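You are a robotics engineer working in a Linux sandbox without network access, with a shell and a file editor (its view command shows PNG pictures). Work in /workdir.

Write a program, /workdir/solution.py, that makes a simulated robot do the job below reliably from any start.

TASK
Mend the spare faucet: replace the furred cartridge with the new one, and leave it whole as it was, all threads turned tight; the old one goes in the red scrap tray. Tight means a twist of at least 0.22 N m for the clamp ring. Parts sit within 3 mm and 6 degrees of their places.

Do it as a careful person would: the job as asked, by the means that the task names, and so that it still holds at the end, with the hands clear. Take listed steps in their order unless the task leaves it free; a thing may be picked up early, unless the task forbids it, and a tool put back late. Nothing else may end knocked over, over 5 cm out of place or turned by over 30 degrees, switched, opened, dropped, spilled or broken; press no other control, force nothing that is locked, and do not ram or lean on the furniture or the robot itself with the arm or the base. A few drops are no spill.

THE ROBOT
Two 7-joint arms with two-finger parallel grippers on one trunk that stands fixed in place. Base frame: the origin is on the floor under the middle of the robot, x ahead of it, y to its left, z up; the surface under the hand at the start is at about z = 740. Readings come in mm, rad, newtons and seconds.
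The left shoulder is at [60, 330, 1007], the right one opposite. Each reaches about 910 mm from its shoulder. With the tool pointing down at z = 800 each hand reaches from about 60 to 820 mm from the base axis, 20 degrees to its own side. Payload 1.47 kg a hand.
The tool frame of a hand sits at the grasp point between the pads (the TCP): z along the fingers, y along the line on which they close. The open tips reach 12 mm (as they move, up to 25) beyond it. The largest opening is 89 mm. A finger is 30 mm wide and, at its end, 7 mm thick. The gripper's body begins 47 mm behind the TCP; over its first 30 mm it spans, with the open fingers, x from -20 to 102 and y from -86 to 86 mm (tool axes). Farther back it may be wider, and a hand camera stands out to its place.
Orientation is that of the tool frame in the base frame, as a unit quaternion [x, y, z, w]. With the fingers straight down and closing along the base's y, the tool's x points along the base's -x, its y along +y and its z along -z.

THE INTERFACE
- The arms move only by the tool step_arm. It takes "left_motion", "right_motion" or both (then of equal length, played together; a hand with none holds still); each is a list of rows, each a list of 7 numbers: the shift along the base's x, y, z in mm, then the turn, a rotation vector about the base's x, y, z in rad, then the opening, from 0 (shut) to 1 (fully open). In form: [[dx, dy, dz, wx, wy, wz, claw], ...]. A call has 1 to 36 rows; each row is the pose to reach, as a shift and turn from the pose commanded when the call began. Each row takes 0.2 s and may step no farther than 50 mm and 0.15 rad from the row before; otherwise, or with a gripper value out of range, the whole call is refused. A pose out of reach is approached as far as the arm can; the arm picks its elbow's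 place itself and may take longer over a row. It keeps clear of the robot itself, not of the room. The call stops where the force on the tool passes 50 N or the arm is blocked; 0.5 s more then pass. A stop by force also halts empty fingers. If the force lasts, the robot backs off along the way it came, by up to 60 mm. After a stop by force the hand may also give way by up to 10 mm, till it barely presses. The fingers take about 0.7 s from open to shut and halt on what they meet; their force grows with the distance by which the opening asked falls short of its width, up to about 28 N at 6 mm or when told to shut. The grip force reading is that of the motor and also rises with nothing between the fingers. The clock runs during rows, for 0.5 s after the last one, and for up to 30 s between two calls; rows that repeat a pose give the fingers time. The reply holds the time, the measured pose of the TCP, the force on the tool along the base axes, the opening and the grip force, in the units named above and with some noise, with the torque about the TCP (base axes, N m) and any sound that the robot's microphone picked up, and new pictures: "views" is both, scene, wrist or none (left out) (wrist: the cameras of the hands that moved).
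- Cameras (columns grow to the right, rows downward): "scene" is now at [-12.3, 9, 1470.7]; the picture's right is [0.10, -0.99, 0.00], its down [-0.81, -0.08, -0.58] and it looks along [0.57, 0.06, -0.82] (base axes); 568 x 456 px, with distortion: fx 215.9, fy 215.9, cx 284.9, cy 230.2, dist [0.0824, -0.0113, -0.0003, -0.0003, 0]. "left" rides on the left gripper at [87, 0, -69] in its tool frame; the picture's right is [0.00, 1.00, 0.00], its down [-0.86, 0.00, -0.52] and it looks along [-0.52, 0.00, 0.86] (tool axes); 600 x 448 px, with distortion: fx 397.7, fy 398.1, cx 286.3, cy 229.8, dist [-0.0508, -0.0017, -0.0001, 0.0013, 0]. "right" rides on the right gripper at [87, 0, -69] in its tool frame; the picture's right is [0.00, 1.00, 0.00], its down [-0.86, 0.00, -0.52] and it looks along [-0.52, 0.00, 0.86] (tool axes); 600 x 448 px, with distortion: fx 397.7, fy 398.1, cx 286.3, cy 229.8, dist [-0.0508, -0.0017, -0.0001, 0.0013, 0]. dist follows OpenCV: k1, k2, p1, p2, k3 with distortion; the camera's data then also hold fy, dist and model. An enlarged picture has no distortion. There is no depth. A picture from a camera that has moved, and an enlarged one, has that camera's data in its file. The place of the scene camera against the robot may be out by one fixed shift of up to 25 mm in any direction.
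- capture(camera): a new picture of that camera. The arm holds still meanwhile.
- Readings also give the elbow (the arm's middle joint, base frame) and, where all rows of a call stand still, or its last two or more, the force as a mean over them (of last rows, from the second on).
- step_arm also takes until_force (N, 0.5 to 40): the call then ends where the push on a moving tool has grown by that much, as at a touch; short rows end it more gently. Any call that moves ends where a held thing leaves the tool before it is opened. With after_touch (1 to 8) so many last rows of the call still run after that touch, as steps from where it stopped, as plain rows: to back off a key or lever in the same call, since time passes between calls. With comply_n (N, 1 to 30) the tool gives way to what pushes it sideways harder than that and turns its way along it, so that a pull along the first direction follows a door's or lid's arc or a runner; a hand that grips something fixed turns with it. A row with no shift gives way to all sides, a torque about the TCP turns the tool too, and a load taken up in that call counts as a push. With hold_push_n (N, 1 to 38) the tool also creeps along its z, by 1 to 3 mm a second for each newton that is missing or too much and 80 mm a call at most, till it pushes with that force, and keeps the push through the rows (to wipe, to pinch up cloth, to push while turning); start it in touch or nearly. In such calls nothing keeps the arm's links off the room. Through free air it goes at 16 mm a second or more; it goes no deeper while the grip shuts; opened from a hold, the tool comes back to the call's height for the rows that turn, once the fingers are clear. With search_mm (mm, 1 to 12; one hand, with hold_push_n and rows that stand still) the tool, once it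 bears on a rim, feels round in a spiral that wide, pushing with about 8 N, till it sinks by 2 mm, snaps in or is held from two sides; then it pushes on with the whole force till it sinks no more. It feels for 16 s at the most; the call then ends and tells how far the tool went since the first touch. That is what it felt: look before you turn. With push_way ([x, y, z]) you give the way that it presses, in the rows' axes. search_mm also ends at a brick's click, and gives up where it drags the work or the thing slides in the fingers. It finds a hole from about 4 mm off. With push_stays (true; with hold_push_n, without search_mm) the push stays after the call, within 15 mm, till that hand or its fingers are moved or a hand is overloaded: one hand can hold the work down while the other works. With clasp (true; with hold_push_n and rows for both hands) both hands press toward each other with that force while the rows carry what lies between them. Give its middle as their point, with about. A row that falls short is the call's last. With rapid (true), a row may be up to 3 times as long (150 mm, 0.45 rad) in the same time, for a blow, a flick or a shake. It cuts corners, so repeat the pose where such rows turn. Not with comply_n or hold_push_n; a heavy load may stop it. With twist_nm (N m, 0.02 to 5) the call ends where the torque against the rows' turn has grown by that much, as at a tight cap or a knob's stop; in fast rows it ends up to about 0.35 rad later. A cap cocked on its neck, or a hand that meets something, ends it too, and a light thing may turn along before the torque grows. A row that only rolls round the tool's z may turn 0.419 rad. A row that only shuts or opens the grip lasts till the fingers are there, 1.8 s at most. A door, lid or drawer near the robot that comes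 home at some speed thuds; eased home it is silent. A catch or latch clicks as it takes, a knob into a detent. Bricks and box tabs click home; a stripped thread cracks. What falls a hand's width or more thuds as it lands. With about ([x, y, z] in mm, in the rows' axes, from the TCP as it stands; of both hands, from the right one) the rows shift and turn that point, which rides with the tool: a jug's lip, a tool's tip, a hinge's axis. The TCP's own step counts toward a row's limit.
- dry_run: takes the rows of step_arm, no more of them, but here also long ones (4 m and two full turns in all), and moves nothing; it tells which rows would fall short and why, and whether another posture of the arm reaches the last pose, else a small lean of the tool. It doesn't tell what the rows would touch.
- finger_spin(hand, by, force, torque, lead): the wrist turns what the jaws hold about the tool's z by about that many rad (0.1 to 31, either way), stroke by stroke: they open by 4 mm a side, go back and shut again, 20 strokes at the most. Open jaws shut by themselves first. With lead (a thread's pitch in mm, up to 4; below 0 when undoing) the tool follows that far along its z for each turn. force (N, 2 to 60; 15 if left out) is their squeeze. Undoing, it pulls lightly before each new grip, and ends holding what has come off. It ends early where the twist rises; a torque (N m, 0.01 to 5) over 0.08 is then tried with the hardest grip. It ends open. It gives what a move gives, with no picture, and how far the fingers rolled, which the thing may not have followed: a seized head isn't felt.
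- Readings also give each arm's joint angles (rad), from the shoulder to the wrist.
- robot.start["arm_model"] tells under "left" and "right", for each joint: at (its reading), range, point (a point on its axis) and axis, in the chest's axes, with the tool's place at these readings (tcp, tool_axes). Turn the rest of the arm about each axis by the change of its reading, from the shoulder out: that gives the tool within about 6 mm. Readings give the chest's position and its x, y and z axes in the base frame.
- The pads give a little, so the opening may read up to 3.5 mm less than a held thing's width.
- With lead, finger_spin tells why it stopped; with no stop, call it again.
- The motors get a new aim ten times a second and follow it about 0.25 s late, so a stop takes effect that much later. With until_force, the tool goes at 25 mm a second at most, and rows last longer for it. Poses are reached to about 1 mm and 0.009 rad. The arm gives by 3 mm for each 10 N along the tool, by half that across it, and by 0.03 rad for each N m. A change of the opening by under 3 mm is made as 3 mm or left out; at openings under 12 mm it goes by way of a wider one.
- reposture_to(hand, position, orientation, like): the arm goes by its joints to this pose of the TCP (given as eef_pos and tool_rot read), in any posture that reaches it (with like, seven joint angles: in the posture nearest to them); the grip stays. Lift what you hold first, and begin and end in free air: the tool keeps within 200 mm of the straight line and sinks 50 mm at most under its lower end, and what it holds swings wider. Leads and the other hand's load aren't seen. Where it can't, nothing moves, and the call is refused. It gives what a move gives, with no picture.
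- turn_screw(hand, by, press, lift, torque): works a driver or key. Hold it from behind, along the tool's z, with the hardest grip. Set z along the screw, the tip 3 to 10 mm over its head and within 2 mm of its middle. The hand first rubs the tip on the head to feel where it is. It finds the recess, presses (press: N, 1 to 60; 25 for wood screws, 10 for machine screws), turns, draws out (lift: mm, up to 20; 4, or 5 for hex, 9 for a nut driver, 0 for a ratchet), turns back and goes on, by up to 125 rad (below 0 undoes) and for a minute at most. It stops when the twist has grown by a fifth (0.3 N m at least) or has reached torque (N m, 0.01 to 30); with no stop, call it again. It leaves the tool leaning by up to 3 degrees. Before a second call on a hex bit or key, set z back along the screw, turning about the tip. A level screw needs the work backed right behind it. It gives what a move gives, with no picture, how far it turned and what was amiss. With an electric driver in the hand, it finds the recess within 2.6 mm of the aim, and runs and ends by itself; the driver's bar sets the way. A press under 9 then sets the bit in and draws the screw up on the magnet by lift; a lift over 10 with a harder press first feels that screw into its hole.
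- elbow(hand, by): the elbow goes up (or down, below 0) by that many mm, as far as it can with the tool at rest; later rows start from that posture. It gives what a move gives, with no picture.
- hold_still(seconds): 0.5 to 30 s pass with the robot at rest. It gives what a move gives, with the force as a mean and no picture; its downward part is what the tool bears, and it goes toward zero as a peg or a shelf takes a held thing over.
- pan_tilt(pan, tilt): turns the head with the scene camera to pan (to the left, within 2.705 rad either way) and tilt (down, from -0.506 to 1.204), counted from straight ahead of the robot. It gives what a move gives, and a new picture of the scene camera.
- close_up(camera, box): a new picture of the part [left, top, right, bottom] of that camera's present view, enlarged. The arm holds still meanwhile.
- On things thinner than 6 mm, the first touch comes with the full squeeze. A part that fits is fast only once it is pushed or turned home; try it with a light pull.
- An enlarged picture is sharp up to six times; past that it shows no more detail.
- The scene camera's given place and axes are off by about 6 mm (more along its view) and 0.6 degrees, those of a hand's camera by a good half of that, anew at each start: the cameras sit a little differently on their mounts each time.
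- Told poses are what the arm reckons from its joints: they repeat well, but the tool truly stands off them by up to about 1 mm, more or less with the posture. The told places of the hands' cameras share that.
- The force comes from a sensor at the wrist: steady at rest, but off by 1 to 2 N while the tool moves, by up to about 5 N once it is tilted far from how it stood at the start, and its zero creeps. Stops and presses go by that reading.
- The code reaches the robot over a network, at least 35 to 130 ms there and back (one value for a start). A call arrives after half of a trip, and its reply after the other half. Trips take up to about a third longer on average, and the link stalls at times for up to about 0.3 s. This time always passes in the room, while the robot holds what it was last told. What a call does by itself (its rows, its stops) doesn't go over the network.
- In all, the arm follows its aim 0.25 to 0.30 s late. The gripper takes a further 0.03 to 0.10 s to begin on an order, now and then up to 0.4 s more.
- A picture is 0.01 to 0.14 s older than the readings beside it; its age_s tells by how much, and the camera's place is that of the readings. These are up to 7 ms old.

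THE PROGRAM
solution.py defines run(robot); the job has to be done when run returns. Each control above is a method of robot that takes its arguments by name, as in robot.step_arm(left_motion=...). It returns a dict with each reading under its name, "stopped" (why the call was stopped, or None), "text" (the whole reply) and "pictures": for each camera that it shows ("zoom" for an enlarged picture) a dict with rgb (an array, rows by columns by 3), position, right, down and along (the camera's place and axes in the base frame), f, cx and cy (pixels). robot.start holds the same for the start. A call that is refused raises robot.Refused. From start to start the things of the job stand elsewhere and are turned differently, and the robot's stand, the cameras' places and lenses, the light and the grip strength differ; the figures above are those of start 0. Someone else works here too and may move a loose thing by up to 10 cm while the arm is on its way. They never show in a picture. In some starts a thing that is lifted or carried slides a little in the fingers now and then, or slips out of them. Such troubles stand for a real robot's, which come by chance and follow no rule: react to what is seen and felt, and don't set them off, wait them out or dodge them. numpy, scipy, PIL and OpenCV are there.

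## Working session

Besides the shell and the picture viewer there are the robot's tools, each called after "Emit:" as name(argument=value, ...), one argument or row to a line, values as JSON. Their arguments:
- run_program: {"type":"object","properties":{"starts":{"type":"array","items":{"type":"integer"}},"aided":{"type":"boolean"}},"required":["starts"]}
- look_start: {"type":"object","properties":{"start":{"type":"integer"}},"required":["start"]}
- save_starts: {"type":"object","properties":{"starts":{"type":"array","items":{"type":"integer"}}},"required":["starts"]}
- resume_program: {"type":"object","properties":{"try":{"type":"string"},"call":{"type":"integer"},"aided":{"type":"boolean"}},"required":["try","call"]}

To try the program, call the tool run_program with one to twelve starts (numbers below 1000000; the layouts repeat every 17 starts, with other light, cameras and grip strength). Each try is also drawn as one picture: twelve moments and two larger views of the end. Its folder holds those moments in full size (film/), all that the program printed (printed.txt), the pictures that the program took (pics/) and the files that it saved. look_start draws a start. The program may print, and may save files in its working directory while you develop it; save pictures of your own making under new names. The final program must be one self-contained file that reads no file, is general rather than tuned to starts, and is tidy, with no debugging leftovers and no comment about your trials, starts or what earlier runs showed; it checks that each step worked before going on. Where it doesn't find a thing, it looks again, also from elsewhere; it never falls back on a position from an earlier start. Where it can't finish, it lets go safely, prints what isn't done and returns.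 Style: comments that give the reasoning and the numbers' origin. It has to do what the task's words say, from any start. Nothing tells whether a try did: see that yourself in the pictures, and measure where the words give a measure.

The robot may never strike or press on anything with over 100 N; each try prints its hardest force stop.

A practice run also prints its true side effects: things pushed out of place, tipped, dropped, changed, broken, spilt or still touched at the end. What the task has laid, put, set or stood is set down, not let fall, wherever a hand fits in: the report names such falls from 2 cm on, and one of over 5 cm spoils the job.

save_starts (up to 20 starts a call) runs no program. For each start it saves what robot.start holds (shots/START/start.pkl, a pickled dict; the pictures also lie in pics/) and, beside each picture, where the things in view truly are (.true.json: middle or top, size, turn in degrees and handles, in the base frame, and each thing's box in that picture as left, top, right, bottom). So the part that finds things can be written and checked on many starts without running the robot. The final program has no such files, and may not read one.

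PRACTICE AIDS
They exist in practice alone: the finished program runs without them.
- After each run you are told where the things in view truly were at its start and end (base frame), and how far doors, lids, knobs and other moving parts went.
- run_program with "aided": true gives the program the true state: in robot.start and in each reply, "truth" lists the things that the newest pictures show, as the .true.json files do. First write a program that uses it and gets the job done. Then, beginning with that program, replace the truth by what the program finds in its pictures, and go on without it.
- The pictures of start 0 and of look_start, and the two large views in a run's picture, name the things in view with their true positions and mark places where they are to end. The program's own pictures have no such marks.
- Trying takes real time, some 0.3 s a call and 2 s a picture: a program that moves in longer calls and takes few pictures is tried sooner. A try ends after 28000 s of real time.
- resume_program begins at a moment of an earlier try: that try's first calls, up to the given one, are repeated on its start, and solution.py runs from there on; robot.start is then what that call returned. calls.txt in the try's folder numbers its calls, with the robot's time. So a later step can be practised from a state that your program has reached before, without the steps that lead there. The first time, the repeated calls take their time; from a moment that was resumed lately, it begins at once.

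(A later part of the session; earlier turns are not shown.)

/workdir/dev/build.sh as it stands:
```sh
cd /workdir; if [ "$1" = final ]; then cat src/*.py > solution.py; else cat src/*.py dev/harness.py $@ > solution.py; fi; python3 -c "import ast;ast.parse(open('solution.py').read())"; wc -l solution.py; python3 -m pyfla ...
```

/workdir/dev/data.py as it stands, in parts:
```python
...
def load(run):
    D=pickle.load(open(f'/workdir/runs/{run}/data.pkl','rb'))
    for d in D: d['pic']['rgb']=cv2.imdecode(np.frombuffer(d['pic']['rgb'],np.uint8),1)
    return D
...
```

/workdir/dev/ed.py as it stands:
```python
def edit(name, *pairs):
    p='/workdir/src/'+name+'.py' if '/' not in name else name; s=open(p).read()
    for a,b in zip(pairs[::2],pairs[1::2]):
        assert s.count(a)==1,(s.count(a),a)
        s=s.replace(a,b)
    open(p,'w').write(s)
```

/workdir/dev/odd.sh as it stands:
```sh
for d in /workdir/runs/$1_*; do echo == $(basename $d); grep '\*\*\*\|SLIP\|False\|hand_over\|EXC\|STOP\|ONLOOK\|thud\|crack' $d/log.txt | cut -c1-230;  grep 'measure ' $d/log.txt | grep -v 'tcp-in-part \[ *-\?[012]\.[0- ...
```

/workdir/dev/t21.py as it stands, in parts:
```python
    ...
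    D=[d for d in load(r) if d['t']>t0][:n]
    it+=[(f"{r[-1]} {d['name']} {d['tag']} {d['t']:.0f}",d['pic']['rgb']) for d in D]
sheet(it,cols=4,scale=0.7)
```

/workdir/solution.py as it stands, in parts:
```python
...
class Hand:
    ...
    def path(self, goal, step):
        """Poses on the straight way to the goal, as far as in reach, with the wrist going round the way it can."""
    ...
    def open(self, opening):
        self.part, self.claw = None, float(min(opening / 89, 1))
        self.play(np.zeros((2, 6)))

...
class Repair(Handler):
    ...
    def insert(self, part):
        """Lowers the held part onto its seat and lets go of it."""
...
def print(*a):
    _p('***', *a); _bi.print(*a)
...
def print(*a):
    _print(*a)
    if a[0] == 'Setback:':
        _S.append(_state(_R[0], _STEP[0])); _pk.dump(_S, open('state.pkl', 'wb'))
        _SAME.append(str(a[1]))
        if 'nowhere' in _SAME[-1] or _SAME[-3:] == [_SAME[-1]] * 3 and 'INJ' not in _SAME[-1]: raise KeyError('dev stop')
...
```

View /workdir/dev/m.png

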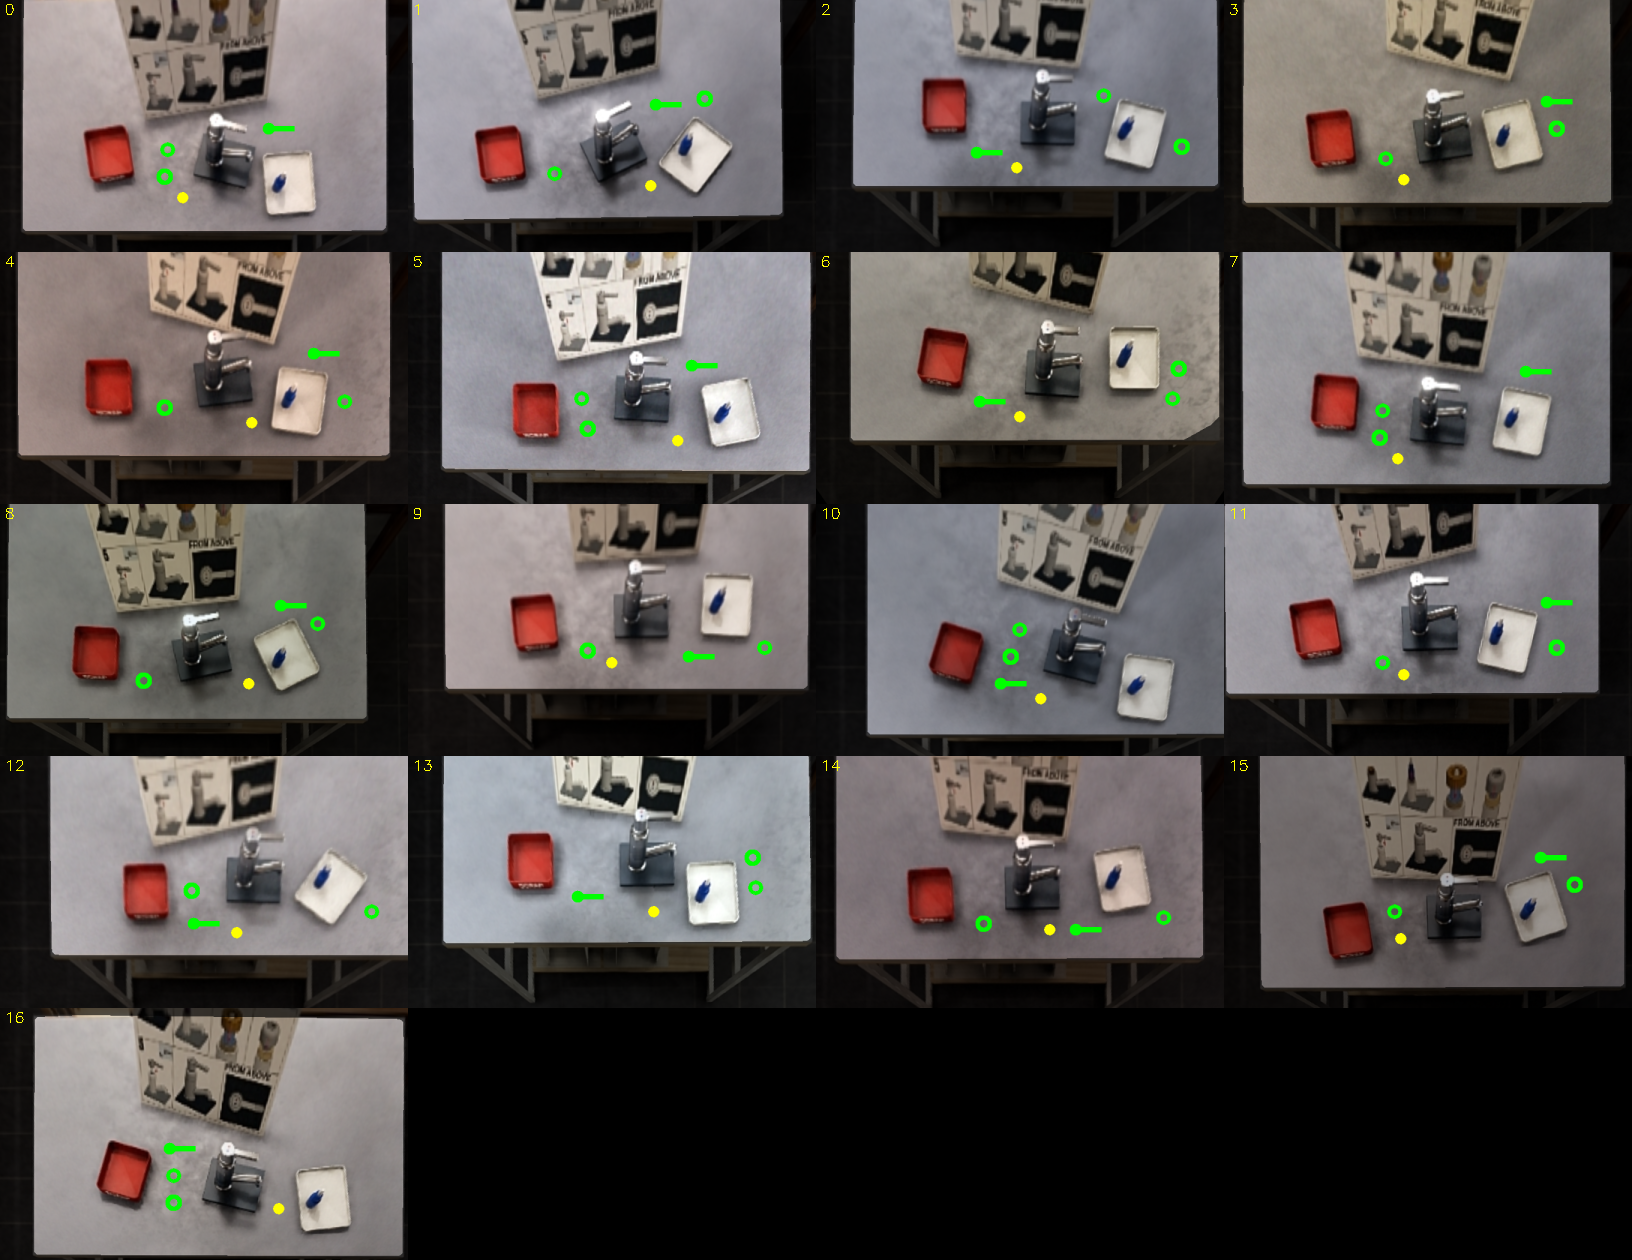

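```bash
cd /workdir; bash dev/build.sh
```

```text
1657 solution.py
```

Emit:
run_program(
  starts=[142,143,144,145,146,147,148,149,150,151,152,153],
  aided=true,
)

```text
start 142: the program ran to its end; ended at 671 s after 360 calls; force stops 0; side effects: none; picture: runs/045_start142/film.png
truly, at the start (base frame, mm): spare faucet middle [637.0, -112.0, 790.0], turned -94.0 degrees; new cartridge middle [676.0, -338.0, 783.0], turned -90.0 degrees; dome cover middle [639.0, -77.0, 844.0], turned -94.0 degrees; faucet lever middle [637.0, -110.0, 878.0], turned -94.0 degrees; scrap tray top [682.0, 249.0, 744.0], turned -100.0 degrees
truly, at the end (base frame, mm): spare faucet middle [637.0, -112.0, 790.0], turned -94.0 degrees; new cartridge middle [640.0, -77.0, 845.0], turned -90.0 degrees; dome cover middle [640.0, -77.0, 844.0], turned -94.0 degrees; faucet lever middle [637.0, -110.0, 878.0], turned -95.0 degrees; furred cartridge middle [681.0, 252.0, 783.0], turned -54.0 degrees; scrap tray top [682.0, 249.0, 744.0], turned -100.0 degrees
Setback: the furred cartridge slipped out of the fingers

start 143: the program ran to its end; ended at 633 s after 342 calls; force stops 0; side effects: none; picture: runs/045_start143/film.png
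truly, at the start (base frame, mm): spare faucet middle [479.0, -39.0, 790.0], turned -95.0 degrees; new cartridge middle [475.0, -272.0, 783.0], turned -101.0 degrees; dome cover middle [482.0, -4.0, 844.0], turned -95.0 degrees; faucet lever middle [479.0, -37.0, 878.0], turned -95.0 degrees; scrap tray top [533.0, 299.0, 744.0], turned -95.0 degrees; red scrap tray middle [533.0, 299.0, 755.0], turned -95.0 degrees
truly, at the end (base frame, mm): spare faucet middle [479.0, -39.0, 790.0], turned -95.0 degrees; dome cover middle [482.0, -4.0, 844.0], turned -97.0 degrees; faucet lever middle [478.0, -37.0, 878.0], turned -97.0 degrees; furred cartridge middle [532.0, 301.0, 783.0], turned -96.0 degrees; scrap tray top [533.0, 299.0, 744.0], turned -95.0 degrees; white parts tray middle [477.0, -314.0, 747.0], turned -101.0 degrees; red scrap tray middle [533.0, 299.0, 755.0], turned -95.0 degrees

start 144: the program ran to its end; ended at 630 s after 338 calls; force stops 0; side effects: none; picture: runs/045_start144/film.png
truly, at the start (base frame, mm): spare faucet middle [535.0, 3.0, 790.0], turned -77.0 degrees; new cartridge middle [512.0, -253.0, 783.0], turned -64.0 degrees; dome cover middle [527.0, 37.0, 844.0], turned -77.0 degrees; faucet lever middle [535.0, 5.0, 878.0], turned -77.0 degrees; scrap tray top [535.0, 355.0, 744.0], turned -93.0 degrees; red scrap tray middle [535.0, 355.0, 755.0], turned -93.0 degrees
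truly, at the end (base frame, mm): spare faucet middle [535.0, 3.0, 790.0], turned -77.0 degrees; dome cover middle [527.0, 37.0, 844.0], turned -77.0 degrees; faucet lever middle [535.0, 5.0, 878.0], turned -77.0 degrees; furred cartridge middle [534.0, 356.0, 783.0], turned -78.0 degrees; scrap tray top [535.0, 355.0, 744.0], turned -93.0 degrees; red scrap tray middle [535.0, 355.0, 755.0], turned -93.0 degrees; white parts tray middle [538.0, -284.0, 747.0], turned -64.0 degrees

start 145: the program ran to its end; ended at 621 s after 332 calls; force stops 0; side effects: none; picture: runs/045_start145/film.png
truly, at the start (base frame, mm): spare faucet middle [662.0, -97.0, 790.0], turned -89.0 degrees; new cartridge middle [689.0, -342.0, 783.0], turned -93.0 degrees; dome cover middle [662.0, -62.0, 844.0], turned -89.0 degrees; faucet lever middle [662.0, -95.0, 878.0], turned -89.0 degrees; scrap tray top [630.0, 257.0, 744.0], turned -84.0 degrees; red scrap tray middle [630.0, 257.0, 755.0], turned -84.0 degrees
truly, at the end (base frame, mm): spare faucet middle [662.0, -97.0, 790.0], turned -89.0 degrees; new cartridge middle [662.0, -62.0, 845.0], turned -94.0 degrees; dome cover middle [662.0, -62.0, 844.0], turned -89.0 degrees; faucet lever middle [662.0, -95.0, 878.0], turned -90.0 degrees; furred cartridge middle [629.0, 256.0, 783.0], turned -89.0 degrees; scrap tray top [630.0, 257.0, 744.0], turned -84.0 degrees

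start 146: the program ran to its end; ended at 701 s after 383 calls; force stops 0; side effects: none; picture: runs/045_start146/film.png
truly, at the start (base frame, mm): spare faucet middle [527.0, -178.0, 790.0], turned -104.0 degrees; new cartridge middle [418.0, -369.0, 783.0], turned -98.0 degrees; dome cover middle [536.0, -144.0, 844.0], turned -104.0 degrees; faucet lever middle [527.0, -176.0, 878.0], turned -104.0 degrees; scrap tray top [532.0, 210.0, 744.0], turned -107.0 degrees; red scrap tray middle [532.0, 210.0, 755.0], turned -107.0 degrees; white parts tray middle [423.0, -410.0, 747.0], turned -98.0 degrees
truly, at the end (base frame, mm): spare faucet middle [527.0, -178.0, 790.0], turned -104.0 degrees; dome cover middle [536.0, -144.0, 844.0], turned -105.0 degrees; faucet lever middle [528.0, -176.0, 878.0], turned -104.0 degrees; furred cartridge middle [532.0, 213.0, 783.0], turned -104.0 degrees; scrap tray top [532.0, 210.0, 744.0], turned -107.0 degrees; white parts tray middle [423.0, -410.0, 747.0], turned -98.0 degrees
Setback: the fingers shut to 0 mm instead of 47

start 147: the program ran to its end; ended at 693 s after 352 calls; force stops 0; side effects: none; picture: runs/045_start147/film.png
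truly, at the start (base frame, mm): spare faucet middle [631.0, -7.0, 790.0], turned -89.0 degrees; new cartridge middle [595.0, -218.0, 783.0], turned -103.0 degrees; dome cover middle [631.0, 28.0, 844.0], turned -89.0 degrees; faucet lever middle [631.0, -5.0, 878.0], turned -89.0 degrees; scrap tray top [619.0, 360.0, 744.0], turned -81.0 degrees; red scrap tray middle [619.0, 360.0, 755.0], turned -81.0 degrees
truly, at the end (base frame, mm): spare faucet middle [631.0, -7.0, 790.0], turned -89.0 degrees; dome cover middle [631.0, 28.0, 844.0], turned -89.0 degrees; faucet lever middle [631.0, -5.0, 878.0], turned -90.0 degrees; furred cartridge middle [621.0, 363.0, 783.0], turned -88.0 degrees; scrap tray top [619.0, 360.0, 744.0], turned -81.0 degrees

start 148: the program ran to its end; ended at 624 s after 334 calls; force stops 0; side effects: none; picture: runs/045_start148/film.png
truly, at the start (base frame, mm): spare faucet middle [616.0, -164.0, 790.0], turned -91.0 degrees; new cartridge middle [609.0, -381.0, 783.0], turned -127.0 degrees; dome cover middle [617.0, -129.0, 844.0], turned -91.0 degrees; faucet lever middle [616.0, -162.0, 878.0], turned -91.0 degrees; scrap tray top [571.0, 192.0, 744.0], turned -89.0 degrees; red scrap tray middle [571.0, 192.0, 755.0], turned -89.0 degrees
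truly, at the end (base frame, mm): spare faucet middle [616.0, -164.0, 790.0], turned -91.0 degrees; dome cover middle [617.0, -129.0, 844.0], turned -91.0 degrees; faucet lever middle [615.0, -162.0, 878.0], turned -93.0 degrees; furred cartridge middle [571.0, 190.0, 783.0], turned -92.0 degrees; scrap tray top [571.0, 192.0, 744.0], turned -89.0 degrees; white parts tray middle [593.0, -419.0, 747.0], turned -127.0 degrees

start 149: the program ran to its end; ended at 667 s after 364 calls; force stops 0; side effects: none; picture: runs/045_start149/film.png
truly, at the start (base frame, mm): spare faucet middle [677.0, -117.0, 790.0], turned -89.0 degrees; new cartridge middle [567.0, -293.0, 783.0], turned -87.0 degrees; dome cover middle [677.0, -82.0, 844.0], turned -89.0 degrees; faucet lever middle [677.0, -115.0, 878.0], turned -89.0 degrees; scrap tray top [682.0, 264.0, 744.0], turned -90.0 degrees; white parts tray middle [579.0, -333.0, 747.0], turned -87.0 degrees
truly, at the end (base frame, mm): spare faucet middle [677.0, -117.0, 790.0], turned -89.0 degrees; new cartridge middle [677.0, -82.0, 845.0], turned -87.0 degrees; dome cover middle [676.0, -82.0, 844.0], turned -90.0 degrees; faucet lever middle [677.0, -115.0, 878.0], turned -88.0 degrees; furred cartridge middle [683.0, 263.0, 783.0], turned -88.0 degrees; scrap tray top [682.0, 264.0, 744.0], turned -90.0 degrees; white parts tray middle [579.0, -333.0, 747.0], turned -87.0 degrees
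Setback: the clamp ring slipped out of the fingers

start 150: the program ran to its end; ended at 616 s after 330 calls; force stops 0; side effects: none; picture: runs/045_start150/film.png
truly, at the start (base frame, mm): spare faucet middle [605.0, -43.0, 790.0], turned -89.0 degrees; new cartridge middle [617.0, -303.0, 783.0], turned -81.0 degrees; dome cover middle [605.0, -8.0, 844.0], turned -89.0 degrees; faucet lever middle [605.0, -41.0, 878.0], turned -89.0 degrees; scrap tray top [572.0, 290.0, 744.0], turned -88.0 degrees
truly, at the end (base frame, mm): spare faucet middle [605.0, -43.0, 790.0], turned -89.0 degrees; new cartridge middle [605.0, -8.0, 845.0], turned -80.0 degrees; dome cover middle [605.0, -8.0, 844.0], turned -89.0 degrees; faucet lever middle [605.0, -41.0, 878.0], turned -90.0 degrees; furred cartridge middle [572.0, 290.0, 783.0], turned -90.0 degrees; scrap tray top [572.0, 290.0, 744.0], turned -88.0 degrees

start 151: the program ran to its end; ended at 644 s after 345 calls; force stops 0; side effects: none; picture: runs/045_start151/film.png
truly, at the start (base frame, mm): spare faucet middle [506.0, -87.0, 790.0], turned -89.0 degrees; new cartridge middle [514.0, -325.0, 783.0], turned -72.0 degrees; dome cover middle [505.0, -52.0, 844.0], turned -89.0 degrees; faucet lever middle [506.0, -85.0, 878.0], turned -89.0 degrees; scrap tray top [453.0, 263.0, 744.0], turned -82.0 degrees; white parts tray middle [536.0, -360.0, 747.0], turned -72.0 degrees; red scrap tray middle [453.0, 263.0, 755.0], turned -82.0 degrees
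truly, at the end (base frame, mm): spare faucet middle [506.0, -87.0, 790.0], turned -89.0 degrees; new cartridge middle [505.0, -52.0, 845.0], turned -72.0 degrees; dome cover middle [505.0, -52.0, 844.0], turned -85.0 degrees; faucet lever middle [506.0, -85.0, 878.0], turned -89.0 degrees; furred cartridge middle [452.0, 262.0, 783.0], turned -89.0 degrees; scrap tray top [453.0, 263.0, 744.0], turned -82.0 degrees; white parts tray middle [536.0, -360.0, 747.0], turned -72.0 degrees; red scrap tray middle [453.0, 263.0, 755.0], turned -82.0 degrees

start 152: the program ran to its end; ended at 612 s after 337 calls; force stops 0; side effects: none; picture: runs/045_start152/film.png
truly, at the start (base frame, mm): spare faucet middle [453.0, -99.0, 790.0], turned -104.0 degrees; new cartridge middle [395.0, -355.0, 783.0], turned -84.0 degrees; dome cover middle [461.0, -65.0, 844.0], turned -104.0 degrees; faucet lever middle [453.0, -97.0, 878.0], turned -104.0 degrees; scrap tray top [489.0, 258.0, 744.0], turned -106.0 degrees; white parts tray middle [409.0, -394.0, 747.0], turned -84.0 degrees; red scrap tray middle [489.0, 258.0, 755.0], turned -106.0 degrees
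truly, at the end (base frame, mm): spare faucet middle [453.0, -99.0, 790.0], turned -104.0 degrees; dome cover middle [461.0, -65.0, 844.0], turned -106.0 degrees; faucet lever middle [452.0, -96.0, 878.0], turned -106.0 degrees; furred cartridge middle [488.0, 258.0, 783.0], turned -103.0 degrees; scrap tray top [489.0, 258.0, 744.0], turned -106.0 degrees; white parts tray middle [409.0, -394.0, 747.0], turned -84.0 degrees; red scrap tray middle [489.0, 258.0, 755.0], turned -106.0 degrees

start 153: the program ran to its end; ended at 650 s after 356 calls; force stops 0; side effects: none; picture: runs/045_start153/film.png
truly, at the start (base frame, mm): spare faucet middle [504.0, -70.0, 790.0], turned -104.0 degrees; new cartridge middle [416.0, -245.0, 783.0], turned -85.0 degrees; dome cover middle [513.0, -36.0, 844.0], turned -104.0 degrees; faucet lever middle [504.0, -68.0, 878.0], turned -104.0 degrees; scrap tray top [521.0, 313.0, 744.0], turned -81.0 degrees; white parts tray middle [430.0, -284.0, 747.0], turned -85.0 degrees; red scrap tray middle [521.0, 313.0, 755.0], turned -81.0 degrees
truly, at the end (base frame, mm): spare faucet middle [504.0, -70.0, 790.0], turned -104.0 degrees; new cartridge middle [513.0, -35.0, 845.0], turned -85.0 degrees; dome cover middle [513.0, -36.0, 844.0], turned -105.0 degrees; faucet lever middle [504.0, -68.0, 878.0], turned -105.0 degrees; furred cartridge middle [522.0, 312.0, 783.0], turned -103.0 degrees; scrap tray top [521.0, 313.0, 744.0], turned -81.0 degrees; white parts tray middle [430.0, -284.0, 747.0], turned -85.0 degrees; red scrap tray middle [521.0, 313.0, 755.0], turned -81.0 degrees
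Setback: the clamp ring slipped out of the fingers
```

```bash
cd /workdir; bash dev/odd.sh 045
```

```text
== 045_start142
[292] SLIP furred cartridge from [500.8  -0.2 924.1] to [500.9   2.4 839.2] planned [ -0.6   0.6 -99.8] call began 3.6 s after lift, lasted 4.4 stopped in row 19 (right hand): the held thing left the tool; the commanded pose is no
[292] *** Setback: the furred cartridge slipped out of the fingers
== 045_start143
[272] measure clamp ring  True tcp-in-part [-0.9  3.1 25.3] lean 0.7 err [-0.7  2.3  1.2] tilt 0.2/1 0.58/245 cpu 0.3
== 045_start144
== 045_start145
== 045_start146
[395] *** Setback: the fingers shut to 0 mm instead of 47
[425] confirm clamp ring False   q [ 0.8  0.9 -0.6] 0.20/251!c0.00 0.18/236!c0.00 cpu 0.4
[467] measure clamp ring  True tcp-in-part [ 4.3 -7.6 28.5] lean 18.4 err [-1.  -0.7  1.4] tilt 0.2/0 0.65/224 cpu 0.4
== 045_start147
[20] search faucet at [ 526. -176.] 1 False  cpu 5.1
[28] search faucet at [ 526. -176.] 2 False  cpu 4.8
[589] confirm lever False   q [ 0.2  0.9 -0.6] 0.11/433!c0.00 0.10/365!c0.00 cpu 3.3
[289] measure clamp ring  True tcp-in-part [-0.9  3.1 26.7] lean 0.5 err [-1.3  1.7  0.8] tilt 0.5/0 0.65/239 cpu 0.3
== 045_start148
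== 045_start149
[414]    STOP stopped in row 4 (right hand): the held thing left the tool; the commanded pose is now the measured one
[414] SLIP clamp ring from [ 590.2 -469.9  785.5] to [ 590.6 -470.2  823. ] planned [  0.    0.  144.4] call began 0.9 s after lift, lasted 1.3 stopped in row 4 (right hand): the held thing left the tool; the commanded pose is now
[414] *** Setback: the clamp ring slipped out of the fingers
[341] measure furred cartridge  True tcp-in-part [ 0.1 -0.1 69.9] lean 0.4 err [-0.  -0.5  0.4] tilt 0.5/1 0.73/218 cpu 0.3
== 045_start150
== 045_start151
== 045_start152
[580]    STOP stopped in row 3 (right hand): it sank and bears again, or is held from two sides; the commanded pose is now the measured one
== 045_start153
[399] SLIP clamp ring from [ 679.8 -341.   764.4] to [ 680.3 -341.1  784.4] planned [ 0.  0. 20.] call began 34.5 s after lift, lasted 2.0 stopped in row 6 (right hand): the held thing left the tool; the commanded pose is now the 
[399] *** Setback: the clamp ring slipped out of the fingers
```

```bash
cd /workdir; head -8 runs/045_start147/log.txt | cut -c1-200; echo; grep -B6 -A6 "STOP" runs/045_start152/log.txt | cut -c1-220; echo;  grep -B4 -A2 "tcp-in-part \[-0.9  3.1" runs/045_start143/log.txt runs/045_start147/log.txt -h| cut -c1-220
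```

```text
[20] search faucet at [ 526. -176.] 1 False  cpu 5.1
[28] search faucet at [ 526. -176.] 2 False  cpu 4.8
[36] search faucet at [622.  32.] 1 True err [ 2.1  2.5 -1.9] tilt 0.0/0 yaw -0.1 0.60/1121 cpu 5.8
[44] confirm faucet True [632.5  30.3 740. ] err [2.1 2.3 0. ] tilt 0.0/0 yaw -0.0 q [ 0.6  0.8 -0.1] 0.67/992 cpu 0.8
[54] touch_table 740.25 at [500.2 160.5 764.4] F [-0.2, -0.1, 0.5] cpu 0.0
[73] calibrate_right [-2.7  2.1 -1.9] 0.79/470 0.80/418 0.74/363 0.83/404 cpu 1.0
[79] confirm faucet True [630.1  29.2 740.2] err [-0.3  1.2  0.2] tilt 0.0/0 yaw 0.0 q [0.6 0.8 0. ] 0.75/880 cpu 0.6
[90] calibrate_left [ 0.9  0.2 -5.5] 0.71/386 cpu 0.3

[536] inspect dome cover off [-0.   0.4  0.8] tilt 0.0 yaw 0.0 cpu 0.2
[542] confirm lever True [580.8 113.8 741. ] err [-0.5 -0.2  1. ] tilt 0.0/0 yaw 0.5 q [0.5 0.8 0.3] 0.85/430 cpu 1.7
[552] grip right lever at [580.8 114.  767.7] hd -90 lean 0 w 37.5 spare 22 cpu 0.1
[554] lift lever [581.1 113.9 787.4] cpu 0.0
[562] confirm faucet True [460.8 -64.6 740.4] err [-0.8  0.4  0.4] tilt 0.0/0 yaw -0.2 q [0.2 0.  0.4] 0.56/826 cpu 0.6
[564] measure lever  True tcp-in-part [-0.7  0.5 26.9] lean 0.5 err [ 0.3 -0.3  0.2] tilt 0.4/0 yaw 0.3 0.73/220 cpu 2.0
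[580]    STOP stopped in row 3 (right hand): it sank and bears again, or is held from two sides; the commanded pose is now the measured one
[582] insert lever off seat [-0.1 -0.9  1.3] cpu 2.7
[589]     step_arm ['heard: snap']
[593] press lever [461.3 -63.8 976.2] cpu 0.0
[597] confirm lever True [460.4 -64.8 864.6] err [-0.5 -0.5  0.6] tilt 0.0/0 yaw 0.2 q [ 0.2 -0.   0.3] 0.88/441 cpu 1.6
[597] inspect lever off [ 0.2 -0.3  0.3] tilt 0.0 yaw -1.6 cpu 1.6
[607] confirm scrap tray True [488.1 258.1 740.4] err [-0.9  0.1  0.4] yaw -0.1 q [ 0.2  0.  -0. ] 0.93/326 cpu 0.3

[199] confirm clamp ring True [482.3  -2.8 831.4] err [0.3 1.2 1.4] tilt 0.0/0 q [ 0.7  0.3 -0.1] 0.58/156 cpu 0.2
[207] grip right clamp ring at [482.6  -2.9 856.2] hd -90 lean 0 w 47.3 spare 22 cpu 0.2
[260] unscrew [482.4  -2.5 869.1] cpu 0.1
[262] lift clamp ring [482.2  -1.8 890.5] cpu 0.0
[272] measure clamp ring  True tcp-in-part [-0.9  3.1 25.3] lean 0.7 err [-0.7  2.3  1.2] tilt 0.2/1 0.58/245 cpu 0.3
[284] set_down right at [480.5 156.5 797.2] cpu 0.4
[291] confirm faucet True [482.7  -3.3 740.7] err [0.5 0.8 0.7] tilt 0.0/0 yaw -0.3 q [ 0.7  0.2 -0. ] 0.62/935 cpu 0.4
--
[216] confirm clamp ring True [630.1  30.  832.2] err [-0.9  2.   2.2] tilt 0.0/0 q [0.5 0.8 0. ] 0.62/154 cpu 0.1
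[225] grip right clamp ring at [630.3  29.6 856.9] hd -90 lean 0 w 47.2 spare 22 cpu 0.1
[276] unscrew [630.7  29.8 869.2] cpu 0.1
[278] lift clamp ring [629.9  30.6 890.4] cpu 0.0
[289] measure clamp ring  True tcp-in-part [-0.9  3.1 26.7] lean 0.5 err [-1.3  1.7  0.8] tilt 0.5/0 0.65/239 cpu 0.3
[296] set_down right at [520.3 146.9 797.6] cpu 0.4
[302] confirm faucet True [630.   28.9 740.2] err [-0.4  1.   0.2] tilt 0.0/0 yaw 0.1 q [0.5 0.8 0.2] 0.69/909 cpu 0.4
```

```bash
cd /workdir; python3 - <<'E'
import sys; sys.path.insert(0,'dev')
from ed import edit
edit('e_hand','''        """True sightings weigh from 4 up, chance ones seldom over 2.5."""''',
'''        """Chance scatters the weight by 0.4; eight times that allows for the many poses that are compared."""''',
'''        """Over many moves the elbow drifts outward, toward a posture in which the first joint runs out."""''',
'''        """Rows leave the elbow free to drift, so it is brought back before a joint runs out of its range."""''')
edit('h_job','''        if misfit > 0.7:  # three times the usual''','''        if misfit > 0.7:  # a sighting is good to 0.4 mm''',
'''            except (Setback, ValueError, cv2.error) as setback:  # a useless picture may leave nothing to compute with''',
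'''            except Exception as setback:  # of any kind, as a useless picture may leave nothing to compute with''')
E
bash dev/build.sh final; python3 - <<'E'
import ast,re,collections
src=open('/workdir/solution.py').read(); t=ast.parse(src)
defs=collections.Counter(); uses=collections.Counter()
for n in ast.walk(t):
    if isinstance(n,(ast.FunctionDef,ast.ClassDef)): defs[n.name]+=1
    if isinstance(n,ast.Name): (defs if isinstance(n.ctx,ast.Store) else uses)[n.id]+=1
    if isinstance(n,ast.Attribute): (defs if isinstance(n.ctx,ast.Store) else uses)[n.attr]+=1
    if isinstance(n,ast.alias): defs[(n.asname or n.name)]+=1
print('never read:',[d for d in defs if not uses[d]])
for f in ast.walk(t):
    if isinstance(f,ast.FunctionDef):
        loads={n.id for n in ast.walk(f) if isinstance(n,ast.Name) and isinstance(n.ctx,ast.Load)}
        st={n.id for n in ast.walk(f) if isinstance(n,ast.Name) and isinstance(n.ctx,ast.Store)}|{a.arg for a in f.args.args}
        u=st-loads-{'_','self'}
        if u: print(f.name,u)
print([i+1 for i,l in enumerate(src.split('\n')) if len(l)>120 or l!=l.rstrip()])
for m in re.finditer(r'\n(\n*)# -{10}.*\n(\n*)',src): print(len(m[1]),len(m[2]),m[0].strip()[-20:])
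print(re.findall(r'\n\n\n\n+.*',src))
E
grep -n -i "trial\|start \|starts\|run \|runs\|earlier\|usual\b\|often\|seldom\|debug\|open(" solution.py | grep "#\|\"\"\"" 
```

```text
1520 solution.py
never read: ['run', '__call__', '__matmul__', '_']
lookalikes {'pose'}
has_colour {'pose', 'view'}
[]
2 1 ----------- geometry
2 1 ------------- shapes
1 1 ------------- vision
3 1 ------------- things
2 1 -------------- hands
2 1 -------------- table
2 1 ----------- handling
2 1 ------------ the job
['\n\n\n\n# ------------------------------------------------------------------------------------------ things']
679:        self.usual = self.sign * np.pi / 2  # a heading with the wrist well within its range
680:        self.home = Pose(self.shoulder + (270, self.sign * 150, 75), facing(self.usual))  # out of the head's view
748:        """Runs rows of shift and turn. Tells whether one of the options' stops ended them."""
780:        """Rows leave the elbow free to drift, so it is brought back before a joint runs out of its range."""
1000:        # Most often a part lies flat, and on the table. The less a fit is free, the less reflections can mislead it.
```

```bash
cd /workdir; python3 - <<'E'
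import re
p='src/d_view.py'; s=open(p).read(); open(p,'w').write('\n\n'+s.strip('\n')+'\n')
p='src/e_hand.py'; s=open(p).read(); open(p,'w').write('\n\n'+s.strip('\n')+'\n')
import pickle,cv2,numpy as np
D=pickle.load(open('runs/045_start148/data.pkl','rb'))
ims=[]
for d in D:
    if d['name'] in('new cartridge','furred cartridge') and d['tag'] in('confirm','measure'):
        im=cv2.imdecode(np.frombuffer(d['pic']['rgb'],np.uint8),1); im=cv2.resize(im,(480,360)); im=(255*(im/255.)**0.7).astype(np.uint8)
        cv2.putText(im,f"{d['name']} {d['tag']} {d['t']:.0f}",(4,16),0,0.5,(0,255,255)); ims.append(im)
ims=[ims[i] for i in (0,1,2,3,-5,-4,-3,-2,-1)]
cv2.imwrite('dev/m.png',np.vstack([np.hstack(ims[i:i+3]) for i in (0,3,6)]))
E
bash dev/build.sh final; ls pics start0/pics | head -30
```

```text
1520 solution.py
pics:

start0/pics:
000_left.json
000_left.png
000_right.json
000_right.png
000_scene.json
000_scene.png
```

View /workdir/dev/m.png

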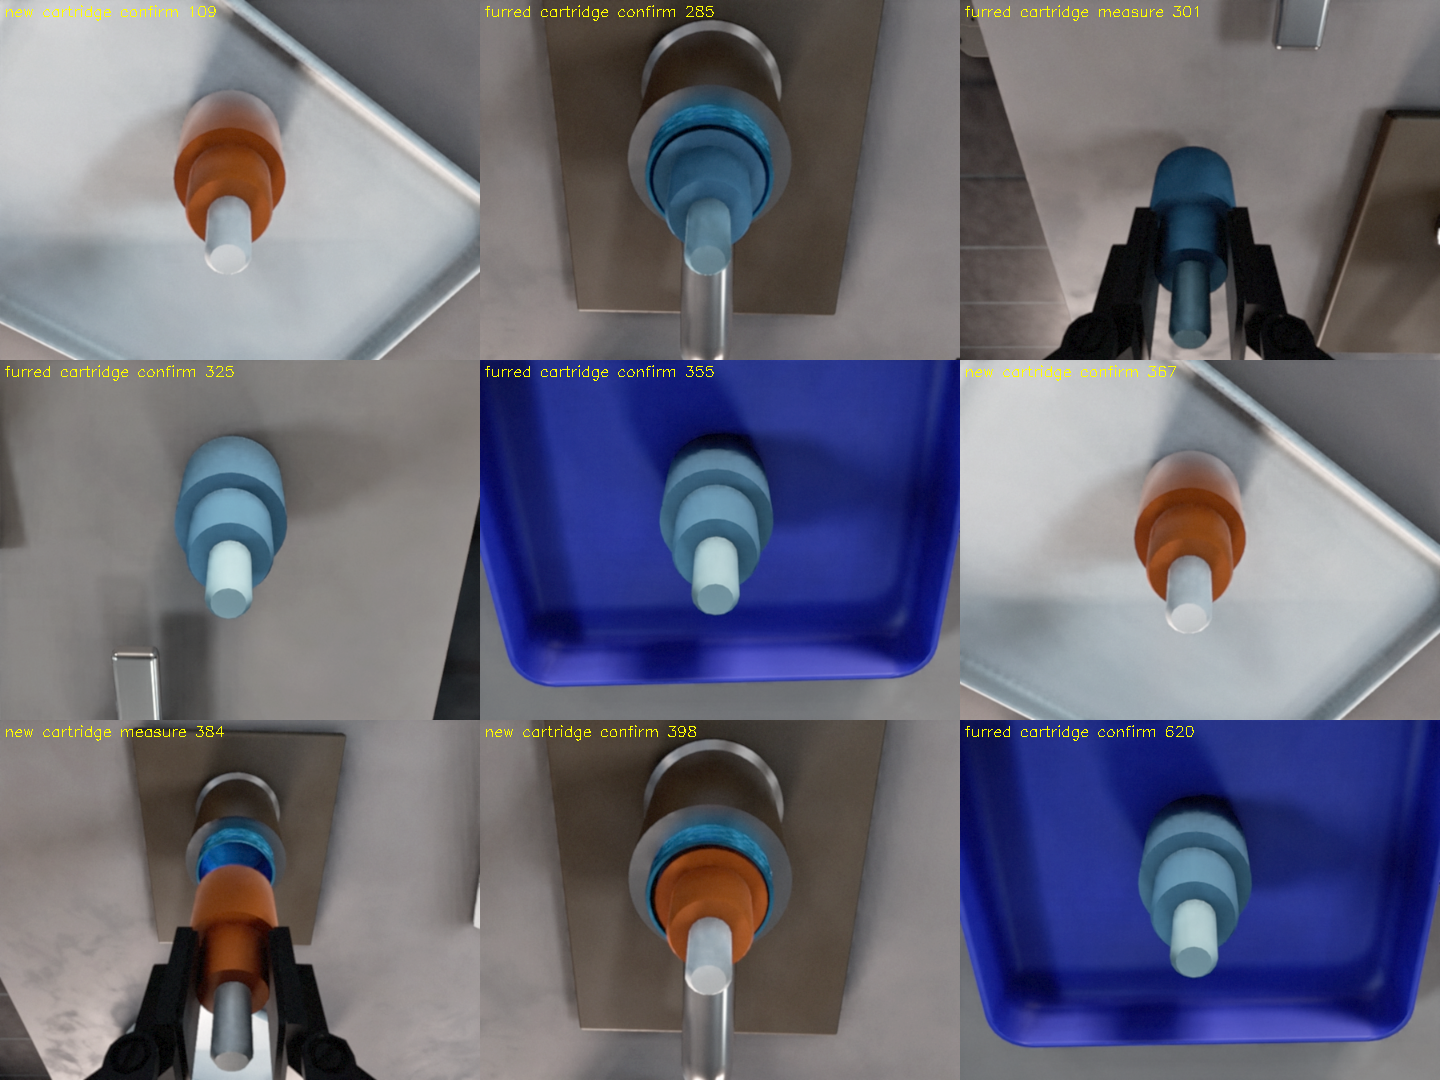

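View /workdir/runs/045_start148/film.png

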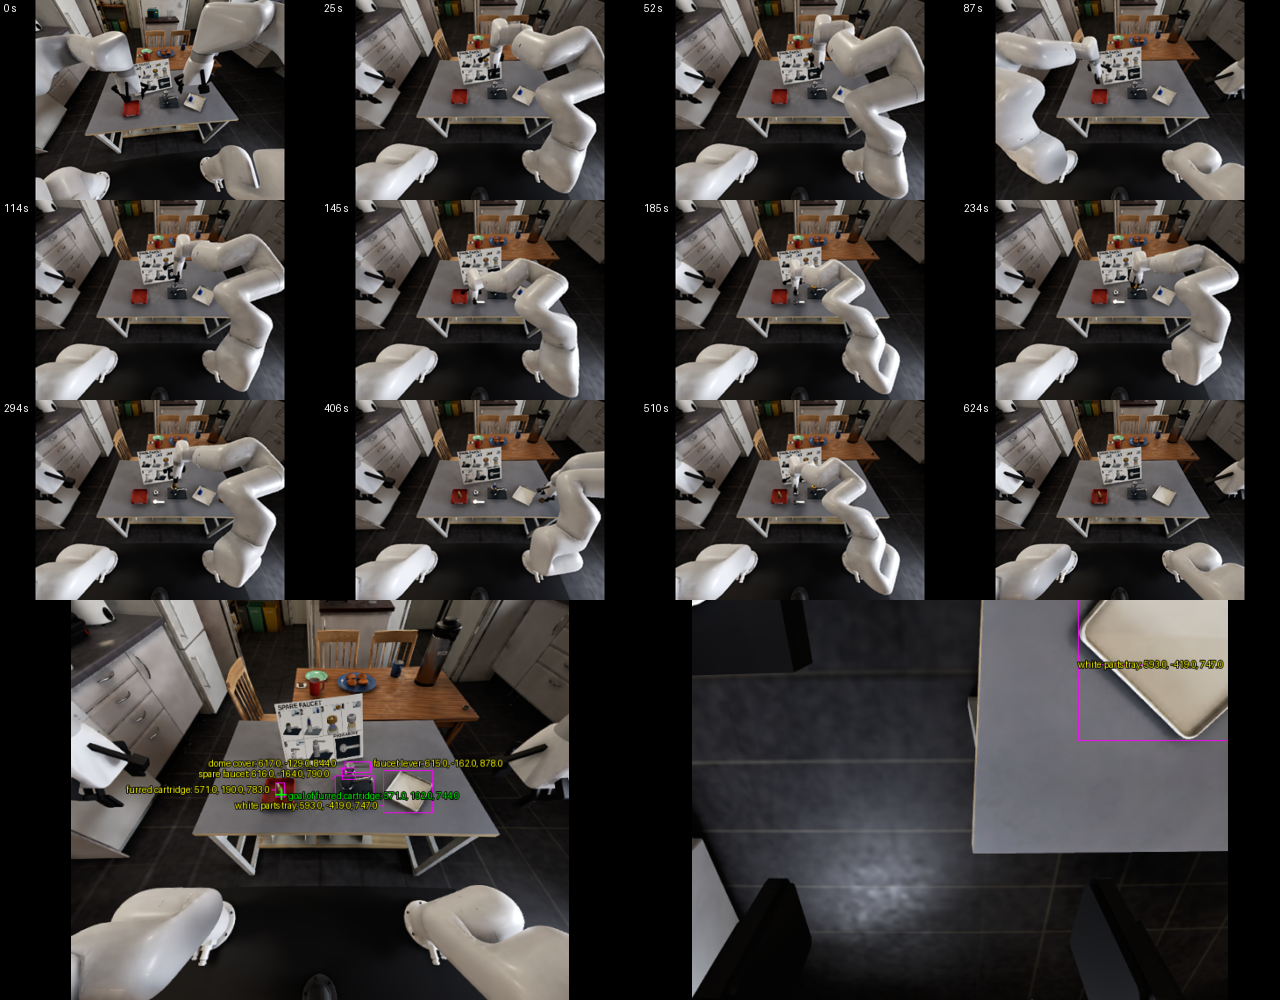

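```bash
cd /workdir; bash dev/build.sh final; grep -c harness solution.py; md5sum solution.py; cp solution.py /tmp/solution_final_a.py
```

```text
1520 solution.py
0
1f038c4b83f485db5935445b16dc49df  solution.py
```

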